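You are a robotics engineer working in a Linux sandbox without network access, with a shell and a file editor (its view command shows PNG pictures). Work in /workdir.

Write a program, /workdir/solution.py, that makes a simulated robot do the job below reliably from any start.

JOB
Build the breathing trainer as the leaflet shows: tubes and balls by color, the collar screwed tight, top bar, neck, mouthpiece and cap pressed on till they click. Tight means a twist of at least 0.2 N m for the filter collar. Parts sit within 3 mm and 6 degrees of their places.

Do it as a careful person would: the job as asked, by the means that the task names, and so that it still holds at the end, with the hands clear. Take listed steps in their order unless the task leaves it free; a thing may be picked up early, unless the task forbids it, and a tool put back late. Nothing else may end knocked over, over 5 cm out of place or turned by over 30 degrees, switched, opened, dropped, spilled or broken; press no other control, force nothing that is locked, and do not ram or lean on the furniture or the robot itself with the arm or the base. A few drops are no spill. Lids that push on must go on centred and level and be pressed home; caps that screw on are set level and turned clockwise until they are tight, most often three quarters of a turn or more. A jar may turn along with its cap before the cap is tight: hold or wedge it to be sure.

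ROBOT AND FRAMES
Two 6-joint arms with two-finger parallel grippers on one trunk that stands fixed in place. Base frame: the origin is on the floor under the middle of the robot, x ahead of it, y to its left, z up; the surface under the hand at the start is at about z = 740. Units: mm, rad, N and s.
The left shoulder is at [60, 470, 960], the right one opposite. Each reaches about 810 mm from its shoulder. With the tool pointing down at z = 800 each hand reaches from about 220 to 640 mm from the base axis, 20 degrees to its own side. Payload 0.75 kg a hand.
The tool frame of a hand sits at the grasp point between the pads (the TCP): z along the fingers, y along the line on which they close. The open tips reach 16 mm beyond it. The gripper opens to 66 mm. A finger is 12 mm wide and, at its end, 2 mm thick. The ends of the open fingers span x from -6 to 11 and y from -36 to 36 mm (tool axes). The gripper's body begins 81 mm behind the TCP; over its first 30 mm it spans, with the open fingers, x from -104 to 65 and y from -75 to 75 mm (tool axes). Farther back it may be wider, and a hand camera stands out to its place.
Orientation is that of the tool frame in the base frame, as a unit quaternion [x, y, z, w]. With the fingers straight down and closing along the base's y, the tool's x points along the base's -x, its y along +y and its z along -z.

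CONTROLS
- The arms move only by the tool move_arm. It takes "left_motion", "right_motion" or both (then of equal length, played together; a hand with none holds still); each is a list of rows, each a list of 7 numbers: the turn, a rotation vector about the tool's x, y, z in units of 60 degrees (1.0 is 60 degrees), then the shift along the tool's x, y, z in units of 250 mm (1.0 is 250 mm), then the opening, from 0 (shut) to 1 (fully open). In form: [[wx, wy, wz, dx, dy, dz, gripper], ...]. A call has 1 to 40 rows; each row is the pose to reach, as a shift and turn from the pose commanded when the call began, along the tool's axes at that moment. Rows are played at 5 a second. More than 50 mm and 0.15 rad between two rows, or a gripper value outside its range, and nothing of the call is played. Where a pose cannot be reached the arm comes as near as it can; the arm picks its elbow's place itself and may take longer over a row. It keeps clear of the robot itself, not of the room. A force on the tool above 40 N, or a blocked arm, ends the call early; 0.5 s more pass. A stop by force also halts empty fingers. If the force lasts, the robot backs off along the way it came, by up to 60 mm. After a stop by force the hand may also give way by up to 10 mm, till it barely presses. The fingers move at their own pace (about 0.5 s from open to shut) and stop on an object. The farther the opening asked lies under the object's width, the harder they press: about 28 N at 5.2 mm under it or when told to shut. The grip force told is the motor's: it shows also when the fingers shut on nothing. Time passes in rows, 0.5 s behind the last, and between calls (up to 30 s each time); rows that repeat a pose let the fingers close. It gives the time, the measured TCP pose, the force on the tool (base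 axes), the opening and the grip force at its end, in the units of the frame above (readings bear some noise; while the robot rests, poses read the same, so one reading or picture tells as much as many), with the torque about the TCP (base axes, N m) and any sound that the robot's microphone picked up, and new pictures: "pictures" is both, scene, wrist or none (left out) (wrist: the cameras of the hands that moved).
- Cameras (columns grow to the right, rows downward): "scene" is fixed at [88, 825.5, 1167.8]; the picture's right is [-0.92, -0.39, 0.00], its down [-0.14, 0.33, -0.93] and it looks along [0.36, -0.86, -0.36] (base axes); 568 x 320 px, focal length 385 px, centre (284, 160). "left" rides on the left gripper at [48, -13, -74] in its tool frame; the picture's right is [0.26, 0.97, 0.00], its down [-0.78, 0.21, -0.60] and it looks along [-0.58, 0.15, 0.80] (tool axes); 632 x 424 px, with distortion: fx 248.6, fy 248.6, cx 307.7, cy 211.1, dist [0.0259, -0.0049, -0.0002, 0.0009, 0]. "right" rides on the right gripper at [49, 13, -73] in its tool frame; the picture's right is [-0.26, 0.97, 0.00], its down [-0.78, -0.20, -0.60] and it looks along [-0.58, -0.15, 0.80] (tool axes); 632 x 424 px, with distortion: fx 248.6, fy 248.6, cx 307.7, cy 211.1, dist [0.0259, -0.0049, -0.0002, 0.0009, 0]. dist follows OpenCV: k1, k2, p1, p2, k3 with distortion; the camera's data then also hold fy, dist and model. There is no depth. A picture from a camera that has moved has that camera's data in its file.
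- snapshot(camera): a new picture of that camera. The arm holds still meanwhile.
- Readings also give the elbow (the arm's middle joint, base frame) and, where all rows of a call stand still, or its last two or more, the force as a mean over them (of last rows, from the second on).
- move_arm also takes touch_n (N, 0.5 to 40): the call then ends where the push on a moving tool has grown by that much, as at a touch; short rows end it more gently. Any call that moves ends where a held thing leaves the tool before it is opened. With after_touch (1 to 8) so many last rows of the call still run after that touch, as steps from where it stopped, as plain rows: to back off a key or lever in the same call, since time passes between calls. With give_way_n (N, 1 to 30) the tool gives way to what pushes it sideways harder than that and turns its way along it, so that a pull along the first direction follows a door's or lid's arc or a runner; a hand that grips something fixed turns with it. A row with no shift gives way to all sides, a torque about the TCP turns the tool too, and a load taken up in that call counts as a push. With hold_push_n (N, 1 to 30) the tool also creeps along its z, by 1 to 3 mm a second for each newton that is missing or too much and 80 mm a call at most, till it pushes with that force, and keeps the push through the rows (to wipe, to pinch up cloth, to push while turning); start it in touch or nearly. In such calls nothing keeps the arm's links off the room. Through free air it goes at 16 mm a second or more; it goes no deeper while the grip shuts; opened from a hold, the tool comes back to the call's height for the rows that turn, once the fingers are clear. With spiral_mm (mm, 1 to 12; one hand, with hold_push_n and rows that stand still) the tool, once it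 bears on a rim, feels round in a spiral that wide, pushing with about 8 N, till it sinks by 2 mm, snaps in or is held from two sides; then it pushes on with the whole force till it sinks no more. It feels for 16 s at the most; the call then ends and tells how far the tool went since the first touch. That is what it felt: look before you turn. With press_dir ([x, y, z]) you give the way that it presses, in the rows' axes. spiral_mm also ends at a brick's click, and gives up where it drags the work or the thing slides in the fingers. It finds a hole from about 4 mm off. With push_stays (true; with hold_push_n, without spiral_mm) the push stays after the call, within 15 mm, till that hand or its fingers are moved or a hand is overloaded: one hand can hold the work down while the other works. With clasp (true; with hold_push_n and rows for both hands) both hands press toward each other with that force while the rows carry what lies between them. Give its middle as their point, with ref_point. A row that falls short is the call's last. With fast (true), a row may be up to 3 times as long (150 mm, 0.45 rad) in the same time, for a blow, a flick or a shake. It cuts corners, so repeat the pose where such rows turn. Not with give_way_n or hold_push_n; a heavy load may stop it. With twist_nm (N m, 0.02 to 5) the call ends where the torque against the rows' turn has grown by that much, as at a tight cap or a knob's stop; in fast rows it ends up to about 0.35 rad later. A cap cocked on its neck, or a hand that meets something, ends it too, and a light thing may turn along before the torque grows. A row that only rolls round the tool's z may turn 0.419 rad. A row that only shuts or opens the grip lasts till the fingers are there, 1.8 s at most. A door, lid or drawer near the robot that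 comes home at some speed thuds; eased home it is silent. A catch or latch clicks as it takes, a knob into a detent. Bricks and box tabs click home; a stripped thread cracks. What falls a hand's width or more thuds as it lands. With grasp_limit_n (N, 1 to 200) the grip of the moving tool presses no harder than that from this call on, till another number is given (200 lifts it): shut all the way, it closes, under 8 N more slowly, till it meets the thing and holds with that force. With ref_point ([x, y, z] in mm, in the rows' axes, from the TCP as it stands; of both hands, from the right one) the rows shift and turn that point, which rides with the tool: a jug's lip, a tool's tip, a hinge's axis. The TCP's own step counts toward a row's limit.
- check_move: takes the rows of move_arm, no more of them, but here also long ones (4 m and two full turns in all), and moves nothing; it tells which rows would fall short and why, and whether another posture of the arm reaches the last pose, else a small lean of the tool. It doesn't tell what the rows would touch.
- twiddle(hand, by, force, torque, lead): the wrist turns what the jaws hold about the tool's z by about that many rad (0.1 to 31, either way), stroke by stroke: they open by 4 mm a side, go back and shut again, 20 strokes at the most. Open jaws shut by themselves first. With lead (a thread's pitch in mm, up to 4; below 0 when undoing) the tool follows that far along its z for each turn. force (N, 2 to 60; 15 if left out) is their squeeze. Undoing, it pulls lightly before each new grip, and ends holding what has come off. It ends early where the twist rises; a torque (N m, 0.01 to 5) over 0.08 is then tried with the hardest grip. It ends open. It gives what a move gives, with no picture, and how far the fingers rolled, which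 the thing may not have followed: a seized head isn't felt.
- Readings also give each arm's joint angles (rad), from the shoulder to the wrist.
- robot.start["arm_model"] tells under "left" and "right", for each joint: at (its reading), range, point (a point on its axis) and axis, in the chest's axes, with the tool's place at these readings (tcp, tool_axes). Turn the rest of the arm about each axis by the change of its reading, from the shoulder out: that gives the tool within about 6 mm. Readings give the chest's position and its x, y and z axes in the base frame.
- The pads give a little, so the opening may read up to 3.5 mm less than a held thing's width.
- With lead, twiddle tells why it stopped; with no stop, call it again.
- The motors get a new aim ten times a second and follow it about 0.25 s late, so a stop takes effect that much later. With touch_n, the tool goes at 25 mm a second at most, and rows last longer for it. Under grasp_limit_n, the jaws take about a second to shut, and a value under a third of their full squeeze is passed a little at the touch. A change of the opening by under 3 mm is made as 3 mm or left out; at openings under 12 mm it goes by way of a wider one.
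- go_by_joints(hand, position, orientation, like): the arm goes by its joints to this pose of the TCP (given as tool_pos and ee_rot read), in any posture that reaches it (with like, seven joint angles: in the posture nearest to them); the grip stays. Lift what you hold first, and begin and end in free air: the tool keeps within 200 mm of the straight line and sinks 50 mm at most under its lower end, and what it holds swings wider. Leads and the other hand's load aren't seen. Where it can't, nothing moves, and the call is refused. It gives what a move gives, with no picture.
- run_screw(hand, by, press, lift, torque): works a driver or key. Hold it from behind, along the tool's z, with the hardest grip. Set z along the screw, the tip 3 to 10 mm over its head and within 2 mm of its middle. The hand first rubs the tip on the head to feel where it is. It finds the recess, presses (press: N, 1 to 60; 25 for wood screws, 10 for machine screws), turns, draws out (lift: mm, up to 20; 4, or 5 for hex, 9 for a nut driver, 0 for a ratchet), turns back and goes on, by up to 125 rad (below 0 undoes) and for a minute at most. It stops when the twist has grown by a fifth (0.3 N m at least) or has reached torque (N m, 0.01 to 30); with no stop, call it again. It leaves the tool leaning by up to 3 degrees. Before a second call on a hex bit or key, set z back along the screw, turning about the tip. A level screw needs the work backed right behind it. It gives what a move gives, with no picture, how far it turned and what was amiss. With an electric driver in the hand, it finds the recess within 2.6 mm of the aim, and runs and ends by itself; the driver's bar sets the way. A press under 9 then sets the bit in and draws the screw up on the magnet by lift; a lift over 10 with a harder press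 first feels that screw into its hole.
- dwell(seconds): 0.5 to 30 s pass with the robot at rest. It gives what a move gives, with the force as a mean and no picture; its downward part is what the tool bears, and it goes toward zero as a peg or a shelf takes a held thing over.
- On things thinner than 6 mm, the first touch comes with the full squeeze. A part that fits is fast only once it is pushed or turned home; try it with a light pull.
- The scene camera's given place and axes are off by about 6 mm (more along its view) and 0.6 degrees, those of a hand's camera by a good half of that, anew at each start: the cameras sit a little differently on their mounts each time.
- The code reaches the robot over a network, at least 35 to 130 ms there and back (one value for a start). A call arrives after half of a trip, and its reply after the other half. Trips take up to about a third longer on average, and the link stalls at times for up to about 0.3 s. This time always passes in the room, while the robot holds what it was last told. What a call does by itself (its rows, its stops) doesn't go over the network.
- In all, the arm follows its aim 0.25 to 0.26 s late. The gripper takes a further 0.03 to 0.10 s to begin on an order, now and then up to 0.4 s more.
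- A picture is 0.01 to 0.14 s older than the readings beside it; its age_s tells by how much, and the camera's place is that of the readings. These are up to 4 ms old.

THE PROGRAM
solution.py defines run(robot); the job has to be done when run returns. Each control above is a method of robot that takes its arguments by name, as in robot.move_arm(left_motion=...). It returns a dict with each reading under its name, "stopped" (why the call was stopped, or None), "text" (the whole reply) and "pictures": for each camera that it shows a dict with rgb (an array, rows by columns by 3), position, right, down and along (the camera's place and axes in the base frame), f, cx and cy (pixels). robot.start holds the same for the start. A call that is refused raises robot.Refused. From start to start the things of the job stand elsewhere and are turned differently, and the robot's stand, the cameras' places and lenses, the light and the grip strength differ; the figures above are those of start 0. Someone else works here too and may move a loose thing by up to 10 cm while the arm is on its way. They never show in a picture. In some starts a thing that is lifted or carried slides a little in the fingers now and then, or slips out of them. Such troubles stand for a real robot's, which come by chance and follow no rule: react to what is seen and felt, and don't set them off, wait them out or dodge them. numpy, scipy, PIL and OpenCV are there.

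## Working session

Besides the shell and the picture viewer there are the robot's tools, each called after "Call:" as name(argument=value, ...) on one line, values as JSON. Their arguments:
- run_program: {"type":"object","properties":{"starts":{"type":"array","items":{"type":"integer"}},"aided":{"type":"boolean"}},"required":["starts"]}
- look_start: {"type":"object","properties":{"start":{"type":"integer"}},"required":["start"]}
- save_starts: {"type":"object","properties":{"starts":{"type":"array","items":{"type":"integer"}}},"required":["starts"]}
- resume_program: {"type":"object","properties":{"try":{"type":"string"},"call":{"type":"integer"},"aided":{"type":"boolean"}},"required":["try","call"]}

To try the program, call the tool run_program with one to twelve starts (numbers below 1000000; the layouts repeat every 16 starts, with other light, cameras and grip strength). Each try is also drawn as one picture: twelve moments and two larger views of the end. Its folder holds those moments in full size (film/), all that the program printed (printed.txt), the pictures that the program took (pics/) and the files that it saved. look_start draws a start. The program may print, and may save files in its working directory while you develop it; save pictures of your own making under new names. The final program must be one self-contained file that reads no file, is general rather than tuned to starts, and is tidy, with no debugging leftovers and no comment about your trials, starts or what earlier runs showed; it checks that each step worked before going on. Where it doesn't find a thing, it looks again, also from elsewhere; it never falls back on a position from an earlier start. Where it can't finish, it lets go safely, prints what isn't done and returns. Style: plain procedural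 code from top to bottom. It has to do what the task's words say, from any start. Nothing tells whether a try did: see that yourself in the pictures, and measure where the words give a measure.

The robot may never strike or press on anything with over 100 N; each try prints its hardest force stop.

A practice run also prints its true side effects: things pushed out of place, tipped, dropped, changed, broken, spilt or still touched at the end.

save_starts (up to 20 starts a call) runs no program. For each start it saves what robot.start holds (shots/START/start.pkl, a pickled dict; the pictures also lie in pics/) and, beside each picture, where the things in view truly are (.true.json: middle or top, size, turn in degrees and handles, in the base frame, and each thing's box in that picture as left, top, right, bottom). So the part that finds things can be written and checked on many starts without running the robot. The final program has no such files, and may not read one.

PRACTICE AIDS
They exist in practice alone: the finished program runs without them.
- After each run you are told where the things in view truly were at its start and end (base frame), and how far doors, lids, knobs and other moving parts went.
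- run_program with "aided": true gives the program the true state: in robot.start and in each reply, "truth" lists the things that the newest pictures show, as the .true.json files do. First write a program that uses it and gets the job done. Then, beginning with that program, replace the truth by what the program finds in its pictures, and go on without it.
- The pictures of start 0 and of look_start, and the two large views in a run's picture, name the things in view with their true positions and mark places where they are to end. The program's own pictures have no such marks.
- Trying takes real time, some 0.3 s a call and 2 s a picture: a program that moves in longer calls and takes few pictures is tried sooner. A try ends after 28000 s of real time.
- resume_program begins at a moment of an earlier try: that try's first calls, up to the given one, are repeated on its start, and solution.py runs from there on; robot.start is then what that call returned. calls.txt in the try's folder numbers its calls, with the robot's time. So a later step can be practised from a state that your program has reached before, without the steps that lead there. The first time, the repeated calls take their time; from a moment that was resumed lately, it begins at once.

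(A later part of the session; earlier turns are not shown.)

```bash
cd /workdir && cat src/c_models.py src/d_vision.py
```

```text
# ---------------------------------------------------------------- the things

def box(hue, low, high, rounding=2.):
    return dict(kind='box', hue=hue, low=np.array(low, float), high=np.array(high, float), rounding=rounding)


def cylinder(hue, bottom, top, radius, bore=0., at=(0, 0)):
    return dict(kind='cylinder', hue=hue, low=np.array([at[0] - radius, at[1] - radius, bottom], float),
                high=np.array([at[0] + radius, at[1] + radius, top], float), radius=radius, bore=bore)


def sphere(hue, radius):
    return dict(kind='sphere', hue=hue, low=np.array([-radius, -radius, 0.]),
                high=np.array([radius, radius, 2. * radius]), radius=radius, bore=0)


def spigot(hue, bottom, top):
    return [cylinder(hue, bottom, top - 2.2, 8.6), cylinder(hue, top - 2.2, top, 6.4),
            cylinder('dark', top, top + .1, 5.5)]


COLOURS = ['red', 'yellow', 'green']
RING_X = {'red': -44., 'yellow': 0., 'green': 44.}
SOCKET = (66.1, -68.2)
MODELS = {
    'base': [box('blue', (-95, -24, 3.3), (95, 24, 20)), box('blue', (42.3, -92, 3.3), (90, -15, 19)),
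             box('blue', (74.3, -13, 14), (92.2, 13, 125)), box('blue', (-92.2, -13, 14), (-74.3, 13, 125)),
             cylinder('blue', 14, 35.6, 16.3, 12.8, SOCKET)],
    'top bar': [box('blue', (-93.3, -19, 7.4), (93.3, 19, 23)), box('clear', (-58, -13, 0), (58, 13, 8))],
    'filter': [cylinder('orange', 1, 4.3, 11.5), cylinder('orange', 0, 1, 10.6), cylinder('cream', 4.3, 21.7, 11.5),
               cylinder('orange', 21.7, 25, 11.5), cylinder('orange', 25, 26, 10.6)],
    'collar': [cylinder('cream', 0, 24, 21.2)] + spigot('cream', 24, 38),
    'neck': [cylinder('cyan', 0, 15, 12.6), cylinder('cyan', 15, 60, 12)] + spigot('cyan', 60, 72),
    'mouthpiece': [cylinder('cream', 0, 20.6, 11.8)] + spigot('cream', 20.6, 35),
    'cap': [cylinder('purple', 0, 17.2, 11.9), cylinder('purple', 17.2, 19, 10.1)],
    'mat': [cylinder('cream', 6, 8.5, 10, 6.5, (-3, y)) for y in (155, 211, 267)],
    'leaflet': [box('cream', (0, -210, 0), (4, 210, 300), 0)],
}
PARTS = [colour + ' tube' for colour in COLOURS] + [colour + ' ball' for colour in COLOURS]
PARTS += ['top bar', 'filter', 'collar', 'neck', 'mouthpiece', 'cap']
SEATS = {'top bar': (0, 0, 118.3), 'filter': SOCKET + (20,), 'collar': SOCKET + (24,), 'neck': SOCKET + (49,),
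         'mouthpiece': SOCKET + (109,), 'cap': SOCKET + (130,)}
for colour, ring_x in RING_X.items():
    SEATS[colour + ' tube'] = SEATS[colour + ' ball'] = (ring_x, 0, 20)
    MODELS['base'] += [cylinder(colour, 20, 29.5, 19.6, 16.6, (ring_x, 0)),
                       cylinder('dark', 20, 20.2, 4.6, 0, (ring_x, 0))]
    MODELS[colour + ' tube'] = [cylinder(colour, 74, 93.8, 15.8, 15.5), cylinder(colour, 101.5, 103.9, 15.9, 14.85),
                                cylinder(colour, 10.7, 14.1, 15.9, 15.5), cylinder('clear', 0, 101.5, 15.4, 14.9)]
    MODELS[colour + ' ball'] = [sphere(colour, 12)]


def kind(name):
    return name.split()[-1]


def bounds(model):
    return np.min([solid['low'] for solid in model], 0), np.max([solid['high'] for solid in model], 0)


def corners(low, high):
    return np.where(np.indices((2, 2, 2)).reshape(3, -1).T[:, ::-1], high, low)


def middle(solid):
    return (solid['low'] + solid['high']) / 2


def is_round(name):
    return name not in ('base', 'top bar')


def standing(T):
    return T[2, 2] > .7


def centre(name, T):
    return place(T, np.mean(bounds(MODELS[name]), 0))


def distance(model, points):
    """How far points, given in the model's axes, lie outside it."""
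    nearest = np.full(points.shape[:-1], np.inf)
    for solid in model:
        offset, half = points - middle(solid), (solid['high'] - solid['low']) / 2
        if solid['kind'] == 'sphere':
            beyond = np.linalg.norm(offset, axis=-1, keepdims=True) - half[0]
        elif solid['kind'] == 'cylinder':
            beyond = np.stack([np.hypot(offset[..., 0], offset[..., 1]), np.abs(offset[..., 2])], -1) - half[1:]
        else:
            beyond = np.abs(offset) - half
        nearest = np.minimum(nearest, np.linalg.norm(np.maximum(beyond, 0), axis=-1) + np.minimum(beyond.max(-1), 0))
    return nearest


def row(a, b, radius, last_radius=None):
    """Spheres (centre and radius) along a line."""
    a, b = np.r_[a, radius], np.r_[b, last_radius or radius]
    return np.linspace(a, b, 2 + int(np.linalg.norm(b - a) / max(5., (a[3] + b[3]) / 2)))


def carried(T, spheres):
    """Spheres after one or many poses have moved them."""
    centres = spheres[:, :3] @ np.swapaxes(T[..., :3, :3], -1, -2) + T[..., None, :3, 3]
    return np.concatenate([centres, np.broadcast_to(spheres[:, 3:], centres.shape[:-1] + (1,))], -1)


def spheres_of(name, T):
    """Spheres that about fill the thing."""
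    low, high = bounds(MODELS[name])
    if name == 'base':
        rows = [row((-84, y, 11), (84, y, 11), 11) for y in (-14, 14)] + [row((x, 0, 20), (x, 0, 115), 13) for x in (-83, 83)]
        rows += [row((x, -30, 11), (x, -82, 11), 11) for x in (53, 80)]
    elif name == 'top bar':
        rows = [row((-83, y, 11.5), (83, y, 11.5), 11.5) for y in (-8, 8)]
    elif name == 'collar':
        rows = [np.c_[about(2, np.arange(6) * 60 * DEG) @ (10, 0, 12), np.full(6, 12)], [(0, 0, 29, 9)]]
    else:
        radius = min(high[0], high[2] / 2)
        rows = [row((0, 0, radius), (0, 0, high[2] - radius), radius)]
    return carried(T, np.vstack(rows))


def clearance(spheres, names):
    """The least distance from each set of spheres to these things."""
    flat, least = spheres.reshape(-1, 4), np.full(spheres.shape[:-1], 60.).ravel()
    for name in names:
        points, (low, high) = place(inv(poses[name]), flat[:, :3]), bounds(MODELS[name])
        near = np.flatnonzero(np.maximum(low - points, points - high).max(1) - flat[:, 3] < 30)
        least[near] = np.minimum(least[near], distance(MODELS[name], points[near]) - flat[near, 3])
    return least.reshape(spheres.shape[:-1]).min(-1)


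# ---------------------------------------------------------------- pictures

HUES = ['clear', 'blue', 'red', 'yellow', 'green', 'dark', 'cream', 'purple', 'orange', 'cyan']
FINGERTIP = np.array([0, 0, 15.7])
FINGER_EDGE = np.array([(16.6, 17.8, -25), (8.5, -.1, 15.7), (-1.5, -.3, 15.7), (-21.3, 4.9, -42)])
FINGER = np.vstack([FINGER_EDGE, [(-28, 6.5, -60), (20, 5.5, -41), (21, 27, -45), (25, 8, -58), (-20, 30, -58)]])


def project(view, points):
    """Pixels of points given in the camera's axes."""
    x, y = np.moveaxis(np.clip(points[..., :2] / np.maximum(points[..., 2:], 1), -4, 4), -1, 0)
    k1, k2, p1, p2, _ = view['dist']
    r = np.minimum(x * x + y * y, 3)
    scale = 1 + k1 * r + k2 * r * r
    return np.stack([(x * scale + 2 * p1 * x * y + p2 * (r + 2 * x * x)) * view['f'] + view['cx'],
                     (y * scale + 2 * p2 * x * y + p1 * (r + 2 * y * y)) * view['fy'] + view['cy']], -1)


def rays(view, pixels):
    points = np.ones(pixels.shape[:-1] + (3,))
    points[..., :2] = (pixels - [view['cx'], view['cy']]) / view['f']
    for _ in range(2):
        points[..., :2] -= (project(view, points) - pixels) / view['f']
    return points


def pixels_of(view, points):
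    return project(view, place(inv(view['T']), points))


def on_plane(view, pixels, height):
    """Where the rays of these pixels meet a level plane."""
    directions = rays(view, np.asarray(pixels, float)) @ view['T'][:3, :3].T
    origin = view['T'][:3, 3]
    return origin + directions * (height - origin[2]) / np.minimum(directions[..., 2:], -1e-3)


def sample(image, pixels):
    pixels = pixels.astype(np.float32)
    return cv2.remap(image, pixels[..., 0], pixels[..., 1], cv2.INTER_LINEAR, borderMode=cv2.BORDER_CONSTANT)


def hue_maps(image):
    """For each hue, how well each pixel matches it."""
    r, g, b = np.moveaxis(image, 2, 0)
    level = (r + g + b) / 3 + 10
    capped = np.minimum(level, 120)
    maps = {'blue': ramp((b - (r + g) / 2) / level, .25, .55),
            'red': ramp((r - np.maximum(g, b)) / capped, .25, .8) * ramp((r - g) / (np.abs(r - b) + 5), .6, .8),
            'yellow': ramp((np.minimum(r, 1.2 * g) - b) / capped, .35, .85) * ramp(g / (r + 5), .5, .65),
            'green': ramp((g - np.maximum(r, b)) / capped, .22, .48),
            'cream': ramp(np.minimum(r, 1.5 * b), 60, 230),
            'cyan': ramp(np.minimum(g, 1.3 * r), 90, 250) * .7 + ramp((g - r) / level, 0, .1) * ramp(r, 80, 120) * .3,
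            'mat': ramp((g - r) / level, .08, .2) * ramp((g - b) / level, -.05, .03),
            'purple': ramp((np.minimum(1.2 * r, b) - g) / level, .15, .4),
            'orange': ramp((r - b) / capped, .35, .8) * ramp((g - b) / capped, .05, .2)}
    maps['green'] = np.maximum(maps['green'], ramp(g - (r + b) / 2, 15, 35) * ramp(g, 130, 170) * ramp(g - r, 5, 20))
    for hue, chroma in (('red', r - np.maximum(g, b)), ('yellow', np.minimum(r, g) - b), ('green', g - np.maximum(r, b))):
        lines = cv2.morphologyEx(np.maximum(chroma, 0), cv2.MORPH_TOPHAT, np.ones((7, 7)))
        maps[hue] = np.maximum(maps[hue], .7 * ramp(lines, 7, 22))
    maps['dark'] = ramp(-level, -90, -40) * (1 - maps['blue'])
    return {hue: np.uint8(255 * match) for hue, match in maps.items()}


def hue_at(view, hue, pixels):
    return sample(view['maps'][hue], pixels) / np.float32(255)


def mount(hand):
    return nudged(frame(FINGERTIP), arms[hand]['mount_error']) @ frame(-FINGERTIP) @ arms[hand]['mount']


def locate_camera(view):
    view['T'] = tool(view['hand'], view['reading']) @ mount(view['hand'])
    return view


def both_fingers(points, opening):
    return np.array([(points + [0, opening / 2, 0]) * [1, side, 1] for side in (1, -1)])


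def mask_fingers(view):
    free = np.ones(view['rgb'].shape[:2], np.float32)
    for points in place(inv(mount(view['hand'])), both_fingers(FINGER, view['opening'])):
        cv2.fillConvexPoly(free, cv2.convexHull(project(view, points).astype(np.int32)), 0)
    view['free'] = cv2.erode(free, np.ones((7, 7)))
    return view


def last_view(hand):
    """The hand camera's picture in the last reply, with its hue maps and a mask of what the fingers leave free."""
    view = dict(link['reply']['pictures'][hand], hand=hand, reading=arms[hand]['reading'], opening=arms[hand]['opening'])
    view['image'] = cv2.GaussianBlur(view['rgb'].astype(np.float32), (0, 0), .6)
    view['maps'] = hue_maps(view['image'])
    return locate_camera(mask_fingers(view))


def look(hand):
    play(hand, [arms[hand]['command']], 'wrist')
    return last_view(hand)


def cast(model, origin, directions):
    """Depth and hue of the first solid that each ray meets."""
    directions = np.where(np.abs(directions) < 1e-9, 1e-9, directions)
    depth, hue = np.full(len(directions), np.inf), np.zeros(len(directions), int)

    def through(offset, radius):
        d = directions[:, :len(offset)]
        square = (d * d).sum(1)
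        along = d @ offset / square
        half = along ** 2 - (offset @ offset - radius ** 2) / square
        root = np.sqrt(np.maximum(half, 0))
        return -along - root, np.where(half > 0, root - along, -np.inf)

    for solid in model:
        offset = origin - middle(solid)
        if solid['kind'] == 'sphere':
            enter, leave = through(offset, solid['radius'])
        else:
            enter, leave = (-np.inf, np.inf) if solid['kind'] == 'box' else through(offset[:2], solid['radius'])
            for k in ((0, 1, 2) if solid['kind'] == 'box' else (2,)):
                a, b = (solid['low'][k] - origin[k]) / directions[:, k], (solid['high'][k] - origin[k]) / directions[:, k]
                enter, leave = np.maximum(enter, np.minimum(a, b)), np.minimum(leave, np.maximum(a, b))
            if solid.get('bore'):
                a, b = through(offset[:2], solid['bore'])
                enter = np.where((enter > a) & (enter < b), b, enter)
        hit = (enter < leave) & (enter > 0) & (enter < depth)
        depth[hit], hue[hit] = enter[hit], HUES.index(solid['hue'])
    return depth, hue


def cast_scene(view, scene, pixels):
    """Depth and hue at these pixels for a list of models with their poses."""
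    directions = rays(view, pixels.reshape(-1, 2))
    depth, hue = np.full(len(directions), np.inf), np.zeros(len(directions), int)
    for model, T in scene:
        camera = inv(T) @ view['T']
        low, high = bounds(model)
        turned, towards = directions @ camera[:3, :3].T, (low + high) / 2 - camera[:3, 3]
        near = np.flatnonzero(np.linalg.norm(np.cross(unit(turned), towards), axis=1) < np.linalg.norm(high - low) / 2)
        if len(near):
            d, h = cast(model, camera[:3, 3], turned[near])
            hue[near] = np.where(d < depth[near], h, hue[near])
            depth[near] = np.minimum(d, depth[near])
    return depth.reshape(pixels.shape[:-1]), hue.reshape(pixels.shape[:-1])


def outline(model, origin, step):
    """Points on the edges and limbs of the solids as seen from origin, their tangents, and shifts for rounded edges."""
    pieces, axes = [], np.eye(3)
    for solid in (s for s in model if s['hue'] != 'clear'):
        mid, half = middle(solid), (solid['high'] - solid['low']) / 2
        if solid['kind'] == 'box':
            for k in range(3):
                run = np.arange(2 + step / 2 - half[k], half[k] - 2, step)[:, None] * axes[k]
                for a, b in ((1, 1), (1, -1), (-1, 1), (-1, -1)):
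                    out = a * axes[k - 1] + b * axes[k - 2]
                    normal = unit(np.cross(axes[k], mid + out * half - origin))
                    pieces.append((mid + out * half + run, axes[k], solid['rounding'] * (normal * np.sign(normal @ out) - out)))
            continue
        towards = origin - mid
        for radius in filter(None, (solid['radius'], solid['bore'])):
            angles = np.linspace(0, 2 * np.pi, max(10, int(6.3 * radius / step)), endpoint=False)
            ring, tangents = np.moveaxis(about(2, angles), 2, 0)[:2]
            if solid['kind'] == 'sphere':
                R, k = swing(UP, towards), min(radius / np.linalg.norm(towards), 1)
                pieces.append((mid + radius * (np.sqrt(1 - k * k) * ring + k * UP) @ R.T, tangents @ R.T, 0))
                continue
            pieces += [(mid + radius * ring + end * half[2] * UP, tangents, 0) for end in ((1, -1) if half[2] > .3 else (1,))]
        k = solid['radius'] / np.hypot(*towards[:2])
        if solid['kind'] == 'cylinder' and k < 1:
            run = np.arange(step / 2 - half[2], half[2], step)[:, None] * UP
            for angle in np.arctan2(towards[1], towards[0]) + np.array([-1, 1]) * np.arccos(k):
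                pieces.append((mid + solid['radius'] * about(2, angle)[:, 0] + run, UP, 0))
    return [np.vstack([piece[k] + 0 * piece[0] for piece in pieces]) for k in range(3)]


def contour(view, model, T, others):
    """The model's visible borders between hues: points in its own axes, normals in the picture, hues on both sides."""
    seen = inv(view['T']) @ T
    origin = inv(seen)[:3, 3]
    points, tangents, shifts = outline(model, origin, max(1.2, 3.5 * np.linalg.norm(origin) / view['f']))
    depths, pixels = place(seen, points)[:, 2], project(view, place(seen, points))
    keep = (depths > 15) & (sample(view['free'], pixels[None])[0] > .99)
    points, tangents, shifts, depths, pixels = (a[keep] for a in (points, tangents, shifts, depths, pixels))
    normals = unit(project(view, place(seen, points + .1 * tangents)) - pixels)[:, ::-1] * [1, -1]
    depth, hue = cast_scene(view, [(model, T)] + others, pixels + np.multiply.outer((-.4, .4, -1.7, 1.7), normals))
    nearest = depth[:2].min(0)
    keep = (hue[0] != hue[1]) & (hue[:2] == hue[2:]).all(0) & (nearest > depths - 5) & (nearest < depths + 8)
    return (points + shifts)[keep], normals[keep], hue[:2, keep]


def find_edges(view, pixels, normals, hue, reach):
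    """For each border point, the offset along its normal to the edge that suits it best, and how well it does."""
    offsets = np.arange(-reach - 2, reach + 2.1, .5)
    lines = pixels[:, None] + offsets[:, None] * normals[:, None]
    colours = sample(view['image'], lines)
    slope = np.linalg.norm(colours[:, 5:-3] - colours[:, 3:-5], axis=2) / (colours[:, 4:-4].mean(2) / 2 + 60)
    behind = np.zeros(lines.shape[:2], np.float32)
    for hues, sign in zip(hue, (1, -1)):
        for h in np.unique(hues[hues > 0]):
            behind[hues == h] += sign * hue_at(view, HUES[h], lines[hues == h])
    suits = np.maximum(behind[:, 1:-7] - behind[:, 7:-1], 0) / np.sqrt((hue > 0).sum(0))[:, None]
    peak = np.zeros(slope.shape, bool)
    peak[:, 1:-1] = (slope[:, 1:-1] >= slope[:, :-2]) & (slope[:, 1:-1] > slope[:, 2:])
    offsets = offsets[4:-4]
    quality = peak * np.minimum(2 * suits, 1) * np.minimum(5 * slope, 1) * (sample(view['free'], lines[:, 4:-4]) > .99)
    best = np.clip((quality * (1 + suits) * (1 - .5 * (offsets / reach) ** 2)).argmax(1), 1, len(offsets) - 2)
    rows = np.arange(len(best))
    a, b, c = slope[rows, best - 1], slope[rows, best], slope[rows, best + 1]
    return offsets[best] + .25 * np.clip((c - a) / np.maximum(2 * b - a - c, 1e-6), -1, 1), quality[rows, best]


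def fit(views, model, T, expected, weight, others=(), reaches=(9, 5, 3, 2.5)):
    """Moves the model from T till its borders lie on the pictures' edges, drawn to the expected pose by weight.

    Gives the pose, the share of the borders that was found, their number of points, and the weight of the pictures."""
    score, count, evidence = 0., 0, np.zeros((6, 6))
    for reach in reaches:
        matches = []
        for view in views:
            points, normals, hue = contour(view, model, T, list(others))
            if len(points) >= 6:
                pixels = pixels_of(view, place(T, points))
                offsets, quality = find_edges(view, pixels, normals, hue, reach)
                matches.append((view, points, normals, (pixels * normals).sum(1) + offsets, quality))
        if not matches:
            return dict(T=T, score=0., count=0, evidence=np.zeros((6, 6)))
        for narrowing in (2, 3, 4, 5):
            evidence, pull, hits = np.zeros((6, 6)), weight @ gap(expected, T), []
            for view, points, normals, goals, quality in matches:
                world = place(T, points)
                seen = place(inv(view['T']), world)
                slopes = np.c_[normals, -(normals * seen[:, :2]).sum(1) / seen[:, 2]] * view['f'] / seen[:, 2:]
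                slopes = slopes @ view['T'][:3, :3].T
                slopes = np.c_[slopes, np.cross(world - T[:3, 3], slopes)]
                errors = goals - (project(view, seen) * normals).sum(1)
                trust = quality / (1 + (errors / max(.6, reach / narrowing)) ** 2) ** 2 * min(1, 150 / len(errors))
                evidence += slopes.T @ (slopes * trust[:, None])
                pull += slopes.T @ (errors * trust)
                hits += list(quality * np.exp(-(errors / 1.2) ** 2))
            T = nudged(T, np.linalg.solve(evidence + weight, pull))
        score, count = np.mean(hits), len(hits)
    return dict(T=T, score=score, count=count, evidence=evidence)


def best_shift(view, model, T, span):
    """Slides the model's image over the picture by up to span pixels; gives how well it covers its hues, and where."""
    low, high = bounds(model)
    extent = pixels_of(view, place(T, corners(low, high)))
    first, last = np.clip([extent.min(0), extent.max(0)], -30, np.array(view['free'].shape[::-1]) + 30)
    step = max(1., np.sqrt(np.prod(last - first)) / 45)
    margin = int(span / step) + 1
    grid = np.stack(np.meshgrid(*[a + step * np.arange(-margin - 3, (b - a) / step + margin + 4)
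                                  for a, b in zip(first, last)]), -1)
    hue = cast_scene(view, [(model, T)], grid[margin:-margin, margin:-margin])[1]
    rim = (cv2.dilate(np.uint8(hue > 0), np.ones((7, 7))) > 0) & (cv2.dilate(np.uint8(hue > 0), np.ones((3, 3))) == 0)
    free, cover = sample(view['free'], grid), np.zeros((2 * margin + 1,) * 2, np.float32)
    for h in np.unique(hue[hue > 0]):
        evidence = hue_at(view, HUES[h], grid) * free
        share = float(np.sqrt((hue > 0).sum() / (hue == h).sum()))
        cover += cv2.matchTemplate(evidence - .35 * free, np.float32(hue == h) * min(share, 3), cv2.TM_CCORR)
        if HUES[h] != 'dark':
            cover -= cv2.matchTemplate(evidence, np.float32(rim) * .5 / share ** 2, cv2.TM_CCORR)
    _, best, _, at = cv2.minMaxLoc(cover)
    pivot = place(T, (low + high) / 2)
    moved = on_plane(view, pixels_of(view, pivot) + (np.array(at) - margin) * step, pivot[2])
    return best * step ** 2, shifted(T, moved - pivot)
```

```bash
cd /workdir && cat src/e_calib.py src/f_find.py
```

```text
# ---------------------------------------------------------------- calibration

def spread(shift, height, tilt, yaw):
    """The weight of an expected pose that is known within these mm and degrees."""
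    return np.diag(1 / np.square([shift, shift, height, tilt * DEG, tilt * DEG, yaw * DEG]))


def both_axes(R):
    return np.kron(np.eye(2), R)


def fit_mount(hand, views):
    """Finds where the camera sits on the hand from the open fingers' edges, which stay put from view to view."""
    levels = [np.log(view['image'].mean(2) + 25) for view in views]
    edges = np.tanh(np.median([np.hypot(*np.gradient(level)) for level in levels], 0) / .05)
    points = np.vstack([np.linspace(a, b, 14)[1:-1] for a, b in zip(FINGER_EDGE, FINGER_EDGE[1:])])
    points = both_fingers(points, FULL_OPENING).reshape(-1, 3)
    grid = (np.indices((25, 25, 25)).reshape(3, -1).T - 12) * [1, 1, 2]
    for step, blur in ((.8, 1.5), (.1, 1.)):
        pixels = project(views[0], place(inv(arms[hand]['mount']), points) - step * grid[:, None])
        best = sample(cv2.GaussianBlur(edges, (0, 0), blur), pixels).mean(1).argmax()
        arms[hand]['mount'] = arms[hand]['mount'] @ frame(step * grid[best])
    for view in views:
        locate_camera(mask_fingers(view))


def note_base(view, found, moved):
    """Keeps a view of the base and calibrates anew. Views with no move of the base between them share a stay."""
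    axes = both_axes(view['T'][:3, :3])
    doubt = 2 * np.linalg.inv(found['evidence'] + spread(100, 100, 60, 60)) + np.linalg.inv(spread(.4, .4, .15, .15))
    stay = dict(T=found['T']) if moved or not sightings else sightings[-1]['stay']
    sightings.append(dict(hand=view['hand'], reading=view['reading'], seen=inv(view['T']) @ found['T'],
                          weight=axes.T @ np.linalg.inv(doubt) @ axes, stay=stay))
    calibrate()
    locate_camera(view)


def calibrate():
    """Finds the joints' offsets and the cameras' places with which all views of the base agree."""
    stays = list({id(s['stay']): s['stay'] for s in sightings}.values())
    known = 1 / np.square([3 * DEG] * 6 + [.3] * 3 + [.35 * DEG] * 3)
    for tolerance in (1e4, 300, 40, 12, 12):
        size = 24 + 6 * len(stays)
        normal, pull = np.zeros((size, size)), np.zeros(size)
        normal[:24, :24] = np.diag(np.tile(known, 2))
        pull[:24] = -np.concatenate([known * np.r_[arm['offsets'], arm['mount_error']] for arm in arms.values()])
        for k, stay in enumerate(stays):
            expected, weight = resting('base', stay['T'])
            own = slice(24 + 6 * k, 30 + 6 * k)
            normal[own, own], pull[own] = weight, weight @ gap(expected, stay['T'])
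        for s in sightings:
            hand, k = s['hand'], [id(stay) for stay in stays].index(id(s['stay']))
            q = true_joints(hand, s['reading'])
            R, camera = forward(hand, q)[:3, :3], forward(hand, q) @ mount(hand)
            T = camera @ s['seen']
            slopes, first = np.zeros((6, size)), 12 * list(arms).index(hand)
            slopes[:, first:first + 6] = jacobian(hand, q, T[:3, 3])
            slopes[:, first + 6:first + 12] = both_axes(R)
            slopes[:3, first + 9:first + 12] = np.cross(R.T, T[:3, 3] - place(forward(hand, q), FINGERTIP)).T
            slopes[:, 24 + 6 * k:30 + 6 * k] = -np.eye(6)
            weight = both_axes(camera[:3, :3]) @ s['weight'] @ both_axes(camera[:3, :3]).T
            error = gap(s['stay']['T'], T)
            s['misfit'] = error @ weight @ error
            weight = weight / (1 + s['misfit'] / tolerance)
            normal += slopes.T @ weight @ slopes
            pull += slopes.T @ weight @ error
        step = np.linalg.solve(normal, pull)
        for k, arm in enumerate(arms.values()):
            arm['offsets'] = arm['offsets'] + step[12 * k:12 * k + 6]
            arm['mount_error'] = arm['mount_error'] + step[12 * k + 6:12 * k + 12]
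        for k, stay in enumerate(stays):
            stay['T'] = nudged(stay['T'], step[24 + 6 * k:30 + 6 * k])


# ---------------------------------------------------------------- finding things

PLAIN_SCORE = .22   # the share of borders that a model finds by chance
MAT_HALF, PLAN_CORNER, LEAFLET_LEAN = np.array([125., 310.]), np.array([160., -560.]), 30 * DEG


def inside_mat(points):
    """How far the points lie inside the mat's edge."""
    if 'mat' not in poses:
        return np.zeros(np.shape(points)[:-1])
    return (MAT_HALF - np.abs(place(inv(poses['mat']), points)[..., :2])).min(-1)


def footprint(name, T):
    """Points on which the thing rests."""
    low, high = bounds(MODELS[name])
    if name == 'base':
        return place(T, [(-88, -20, 0), (-88, 20, 0), (88, 20, 0), (86, -88, 0), (46, -88, 0)])
    if abs(T[2, 2]) < .7:
        return place(T, [(0, 0, 0), (0, 0, high[2])]) - high[0] * UP
    return place(T, np.array([(1, 0, 0), (-1, 0, 0), (0, 1, 0), (0, -1, 0)]) * high) - high[2] * (T[2, 2] < 0) * UP


def on_level(name, T, margin):
    """Whether the thing rests wholly on the mat or wholly beside it."""
    inside = inside_mat(footprint(name, T))
    return inside.min() > margin or inside.max() < -margin


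def resting(name, T):
    """The nearest pose in which the thing rests on the mat or the table, and the weight of that expectation."""
    axis, pivot = T[:3, 2], centre(name, T)
    level = unit(axis * [1, 1, 0]) if is_round(name) and abs(axis[2]) < .7 else UP * np.sign(axis[2])
    T = frame(R=swing(axis, level) @ T[:3, :3])
    T = shifted(T, pivot - centre(name, T))
    feet = footprint(name, T)
    floor = TABLE_Z + (MAT_Z - TABLE_Z) * ramp(inside_mat(feet), -4, 4).mean()
    flat = on_level(name, T, 6)
    if name == 'base':
        weight = spread(80, .6, .25, 40) if flat else spread(80, 2, 1.5, 40)
    elif 'ball' in name:
        weight = spread(40, 2.5, .1, .1)
    else:
        weight = spread(40, 2, 2, 30) if flat else spread(40, 3, 7, 30)
    return shifted(T, (floor - feet[:, 2].mean()) * UP), weight


def overhead(views, hue, height):
    """How well a level plane matches a hue on average (2 mm cells from PLAN_CORNER on), and where it is seen at all."""
    points = np.dstack([np.moveaxis(np.indices((350, 560)), 0, -1) * 2 + PLAN_CORNER, np.full((350, 560), height)])
    total = seen = 0
    for view in views:
        ahead = place(inv(view['T']), points)
        pixels = project(view, ahead)
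        free = sample(view['free'], pixels) * (ahead[..., 2] > 30)
        total, seen = total + free * hue_at(view, hue, pixels), seen + free
    return total / np.maximum(seen, .01), seen > .5, points


def best_rectangle(evidence, half, allowed=1, apron=0):
    """The pose on the plan of the rectangle that holds the most evidence, with the least in an apron before it."""
    cells, trials = np.moveaxis(np.indices((351, 351)), 0, -1) * 2. - 350, []
    evidence = np.pad(np.float32(evidence), 175)
    for R in about(2, np.arange(-14, 15) * DEG):
        x, y = np.moveaxis(cells @ R[:2, :2], -1, 0)
        shape = (np.abs(y) < half[1]) * (1. * (np.abs(x) < half[0]) - (x < -half[0]) * (x > -half[0] - apron))
        _, best, _, at = cv2.minMaxLoc(cv2.matchTemplate(evidence, np.float32(shape), cv2.TM_CCORR) * allowed)
        trials.append((best / (shape > 0).sum(), frame(np.r_[PLAN_CORNER + 2 * np.array(at[::-1]), TABLE_Z], R)))
    return max(trials, key=lambda trial: trial[0])


def find_mat(views):
    """Finds the mat, and the foot of the leaflet that stands behind it."""
    match, seen, _ = overhead(views, 'mat', MAT_Z)
    score, poses['mat'] = best_rectangle(np.clip(match - .4, -.3, .3) * seen, MAT_HALF)
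    if score < .1:
        raise Trouble('the mat is not in sight')
    match, seen, points = overhead(views, 'cream', TABLE_Z)
    x, y, _ = np.moveaxis(place(inv(poses['mat']), points), -1, 0)
    score, T = best_rectangle(match * seen, (8, 210), (x > MAT_HALF[0] + 40) & (np.abs(y) < 100), 16)
    DEV['leaflet'] = score  # DEV
    poses['leaflet'] = T @ frame((-8, 0, 0), about(1, LEAFLET_LEAN))


def taken(view, names):
    """A mask of the picture's parts that show these things."""
    mask = np.zeros(view['free'].shape, np.uint8)
    for name in names:
        for solid in MODELS[name]:
            points = corners(solid['low'] - 2, solid['high'] + 2)
            ahead = place(inv(view['T']) @ poses[name], np.linspace(points[:4], points[4:], 12).reshape(-1, 3))
            if solid['hue'] != 'clear' and (ahead[:, 2] > 20).any():
                cv2.fillConvexPoly(mask, cv2.convexHull(project(view, ahead[ahead[:, 2] > 20]).astype(np.int32)), 1)
    return mask


def spots(view, hue, least, most, known=()):
    """The middle pixels of the patches of a hue whose area on the table lies within bounds (mm2), clearest first."""
    match, found = view['maps'][hue] / 255 * view['free'] * (1 - taken(view, known)), []
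    for threshold in (.45, .6, .75, .92):
        mask = cv2.morphologyEx(np.uint8(match > threshold), cv2.MORPH_CLOSE, np.ones((3, 3)))
        _, labels, stats, middles = cv2.connectedComponentsWithStats(cv2.morphologyEx(mask, cv2.MORPH_OPEN, np.ones((2, 2))))
        points = on_plane(view, middles, MAT_Z + 25)
        seen = place(inv(view['T']), points)
        areas = stats[:, 4] * (seen[:, 2] / view['f']) ** 2 * unit(seen)[:, 2]
        for i in np.flatnonzero((areas > least) & (areas < most) & (np.abs(points[:, :2] - (520, 0)) < (380, 600)).all(1)):
            x, y, width, height = stats[i, :4]
            window = np.s_[max(y - 5, 0):y + height + 5, max(x - 5, 0):x + width + 5]
            patch, values = labels[window] == i, view['maps'][hue][window] / 255
            rim = (cv2.dilate(np.uint8(patch), np.ones((9, 9))) > 0) & ~patch
            if i and rim.any():
                found.append(((values[patch].mean() - np.percentile(values[rim], 70)) * min(areas[i], most / 6) ** .5, middles[i]))
    pixels = []
    for _, pixel in sorted(found, key=lambda f: -f[0]):
        if all(np.linalg.norm(pixel - other) > 12 for other in pixels):
            pixels.append(pixel)
    return pixels


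def on_table(point):
    x, y, _ = place(inv(poses['leaflet']), point)
    return 170 < point[0] < 780 and abs(point[1]) < 560 and (x < 0 or abs(y) > 210)


def merit(found):
    return found['score'] * min(found['count'] / 30, 1)


def base_merit(found):
    return (found['score'] - PLAIN_SCORE) * min(found['count'], 350) ** .5


def find_base(view, model):
    """Looks for the base all over one picture."""
    trials = []
    for pixel in spots(view, 'blue', 1500, 60000)[:2]:
        point = on_plane(view, pixel, MAT_Z + 30)
        for R in about(2, np.arange(0, 360, 15) * DEG):
            trials.append(best_shift(view, model, frame(point - R @ [20, -12, 30], R), 45))
    trials = [T for _, T in sorted(trials, key=lambda t: -t[0])[:2]]
    trials = [best_shift(view, model, T, 12)[1] for T in trials + [T @ frame(R=about(2, np.pi)) for T in trials]]
    return [fit([view], model, T, T, spread(30, 20, 5, 15), reaches=(12, 8, 5, 3, 2.5)) for T in trials]


def refind_base(view, model, T, span):
    """Looks for the base near a pose."""
    trials = [best_shift(view, model, nudged(T, np.r_[np.zeros(5), yaw * DEG]), span) for yaw in (-6, 0, 6)]
    trials = [T, max(trials, key=lambda t: t[0])[1]]
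    return max((fit([view], model, T, T, spread(30, 20, 5, 15), reaches=(12, 8, 5, 3, 2.5)) for T in trials), key=base_merit)


def attitudes(name):
    """The ways in which the thing may rest."""
    if name == 'top bar':
        return list(about(2, np.arange(0, 180, 10) * DEG))
    lying = list(about(2, np.arange(0, 180 if name == 'filter' else 360, 15) * DEG) @ about(1, np.pi / 2))
    return [np.eye(3)] + lying * ('ball' not in name)


def anchor_of(name):
    """The middle of the thing's main patch of colour."""
    return middle(MODELS[name][0]) if kind(name) == 'tube' else np.mean(bounds(MODELS[name]), 0)


def match_spot(view, name, pixel):
    """Fits the thing, resting in the ways that suit best, to the patch around a pixel."""
    model, anchor, trials = MODELS[name], anchor_of(name), []
    for R in attitudes(name):
        height = place(resting(name, frame(on_plane(view, pixel, MAT_Z), R))[0], anchor)[2]
        T = resting(name, frame(on_plane(view, pixel, height) - R @ anchor, R))[0]
        if on_table(centre(name, T)):
            trials.append(best_shift(view, model, T, 14))
    trials.sort(key=lambda trial: -trial[0] - 1e6 * standing(trial[1]))
    return [fit([view], model, T, *resting(name, T), reaches=(6, 4, 2.5)) for _, T in trials[:4]]


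def scene_without(*names):
    return [(MODELS[name], T) for name, T in poses.items() if name not in names and name in PARTS + ['base']]


def support(views, name, T):
    """The mean score of a pose in the three views that suit it best, and the pose that the views agree on."""
    expected, weight = resting(name, T)
    scores, pull = [PLAIN_SCORE] * 3, weight @ gap(expected, T)
    for view in views:
        found = fit([view], MODELS[name], T, T, spread(3, 2, 2, 4), scene_without(name), reaches=(5, 2.5))
        scores.append(found['score'] * min(found['count'] / 20, 1))
        if scores[-1] > PLAIN_SCORE + .1:
            trust = np.linalg.inv(np.linalg.inv(found['evidence'] + spread(50, 50, 50, 50)) + np.linalg.inv(spread(2, 2, 2, 2)))
            weight, pull = weight + trust, pull + trust @ gap(found['T'], T)
    return np.sort(scores)[-min(3, len(views)):].mean(), nudged(T, np.linalg.solve(weight, pull))


def candidates(name, views):
    """Looks for a loose thing all over these views; gives the likeliest poses with their scores."""
    model, fits = MODELS[name], []
    low, high = bounds(model)
    size = np.prod(np.sort(high - low)[1:])
    unmasked = [name] + ['leaflet'] * (kind(name) == 'tube') + ['mat'] * (model[0]['hue'] not in ('cream', 'cyan'))
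    patches = [(view, pixel) for view in views
               for pixel in spots(view, model[0]['hue'], size / 40, size * 3, [n for n in poses if n not in unmasked])[:4]]
    patches.sort(key=lambda p: np.linalg.norm(on_plane(*p, MAT_Z + 25) - p[0]['T'][:3, 3]) - 3 * min(p[1][1], 30))
    matched = np.zeros((0, 3))
    for view, pixel in patches:
        if (np.linalg.norm(pixels_of(view, matched) - pixel, axis=1) < 12).sum() < 3:
            found = match_spot(view, name, pixel)
            fits += found
            matched = np.vstack([matched] + [place(max(found, key=merit)['T'], anchor_of(name))] if found else [matched])
    tried = []
    for found in sorted(fits, key=merit, reverse=True):
        gaps = [(np.linalg.norm(centre(name, found['T']) - centre(name, T)), angle_between(found['T'][:3, 2], T[:3, 2]))
                for T in tried if standing(T) == standing(found['T'])]
        if found['score'] > PLAIN_SCORE and sum(d < 30 for d, _ in gaps) < 2 and all(d > 6 or a > .15 for d, a in gaps):
            tried.append(found['T'])
    fallen = .1 * (name in ('collar', 'cap'))
    return [(score - fallen * (not standing(T)), name, T) for score, T in (support(views, name, T) for T in tried[:12])]


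def search(names, views):
    """Finds loose things in these views. Where two fit the same patch, the better fit has it. Gives the best score."""
    best = 0
    for name in names:
        poses.pop(name, None)
    for score, name, T in sorted((c for name in names for c in candidates(name, views)), key=lambda c: -c[0]):
        if name not in poses and score > PLAIN_SCORE + .12 and clearance(spheres_of(name, T), list(poses)) > -7:
            poses[name], best = T, max(best, score)
            DEV.setdefault('score', {})[name] = score  # DEV
    return best
```

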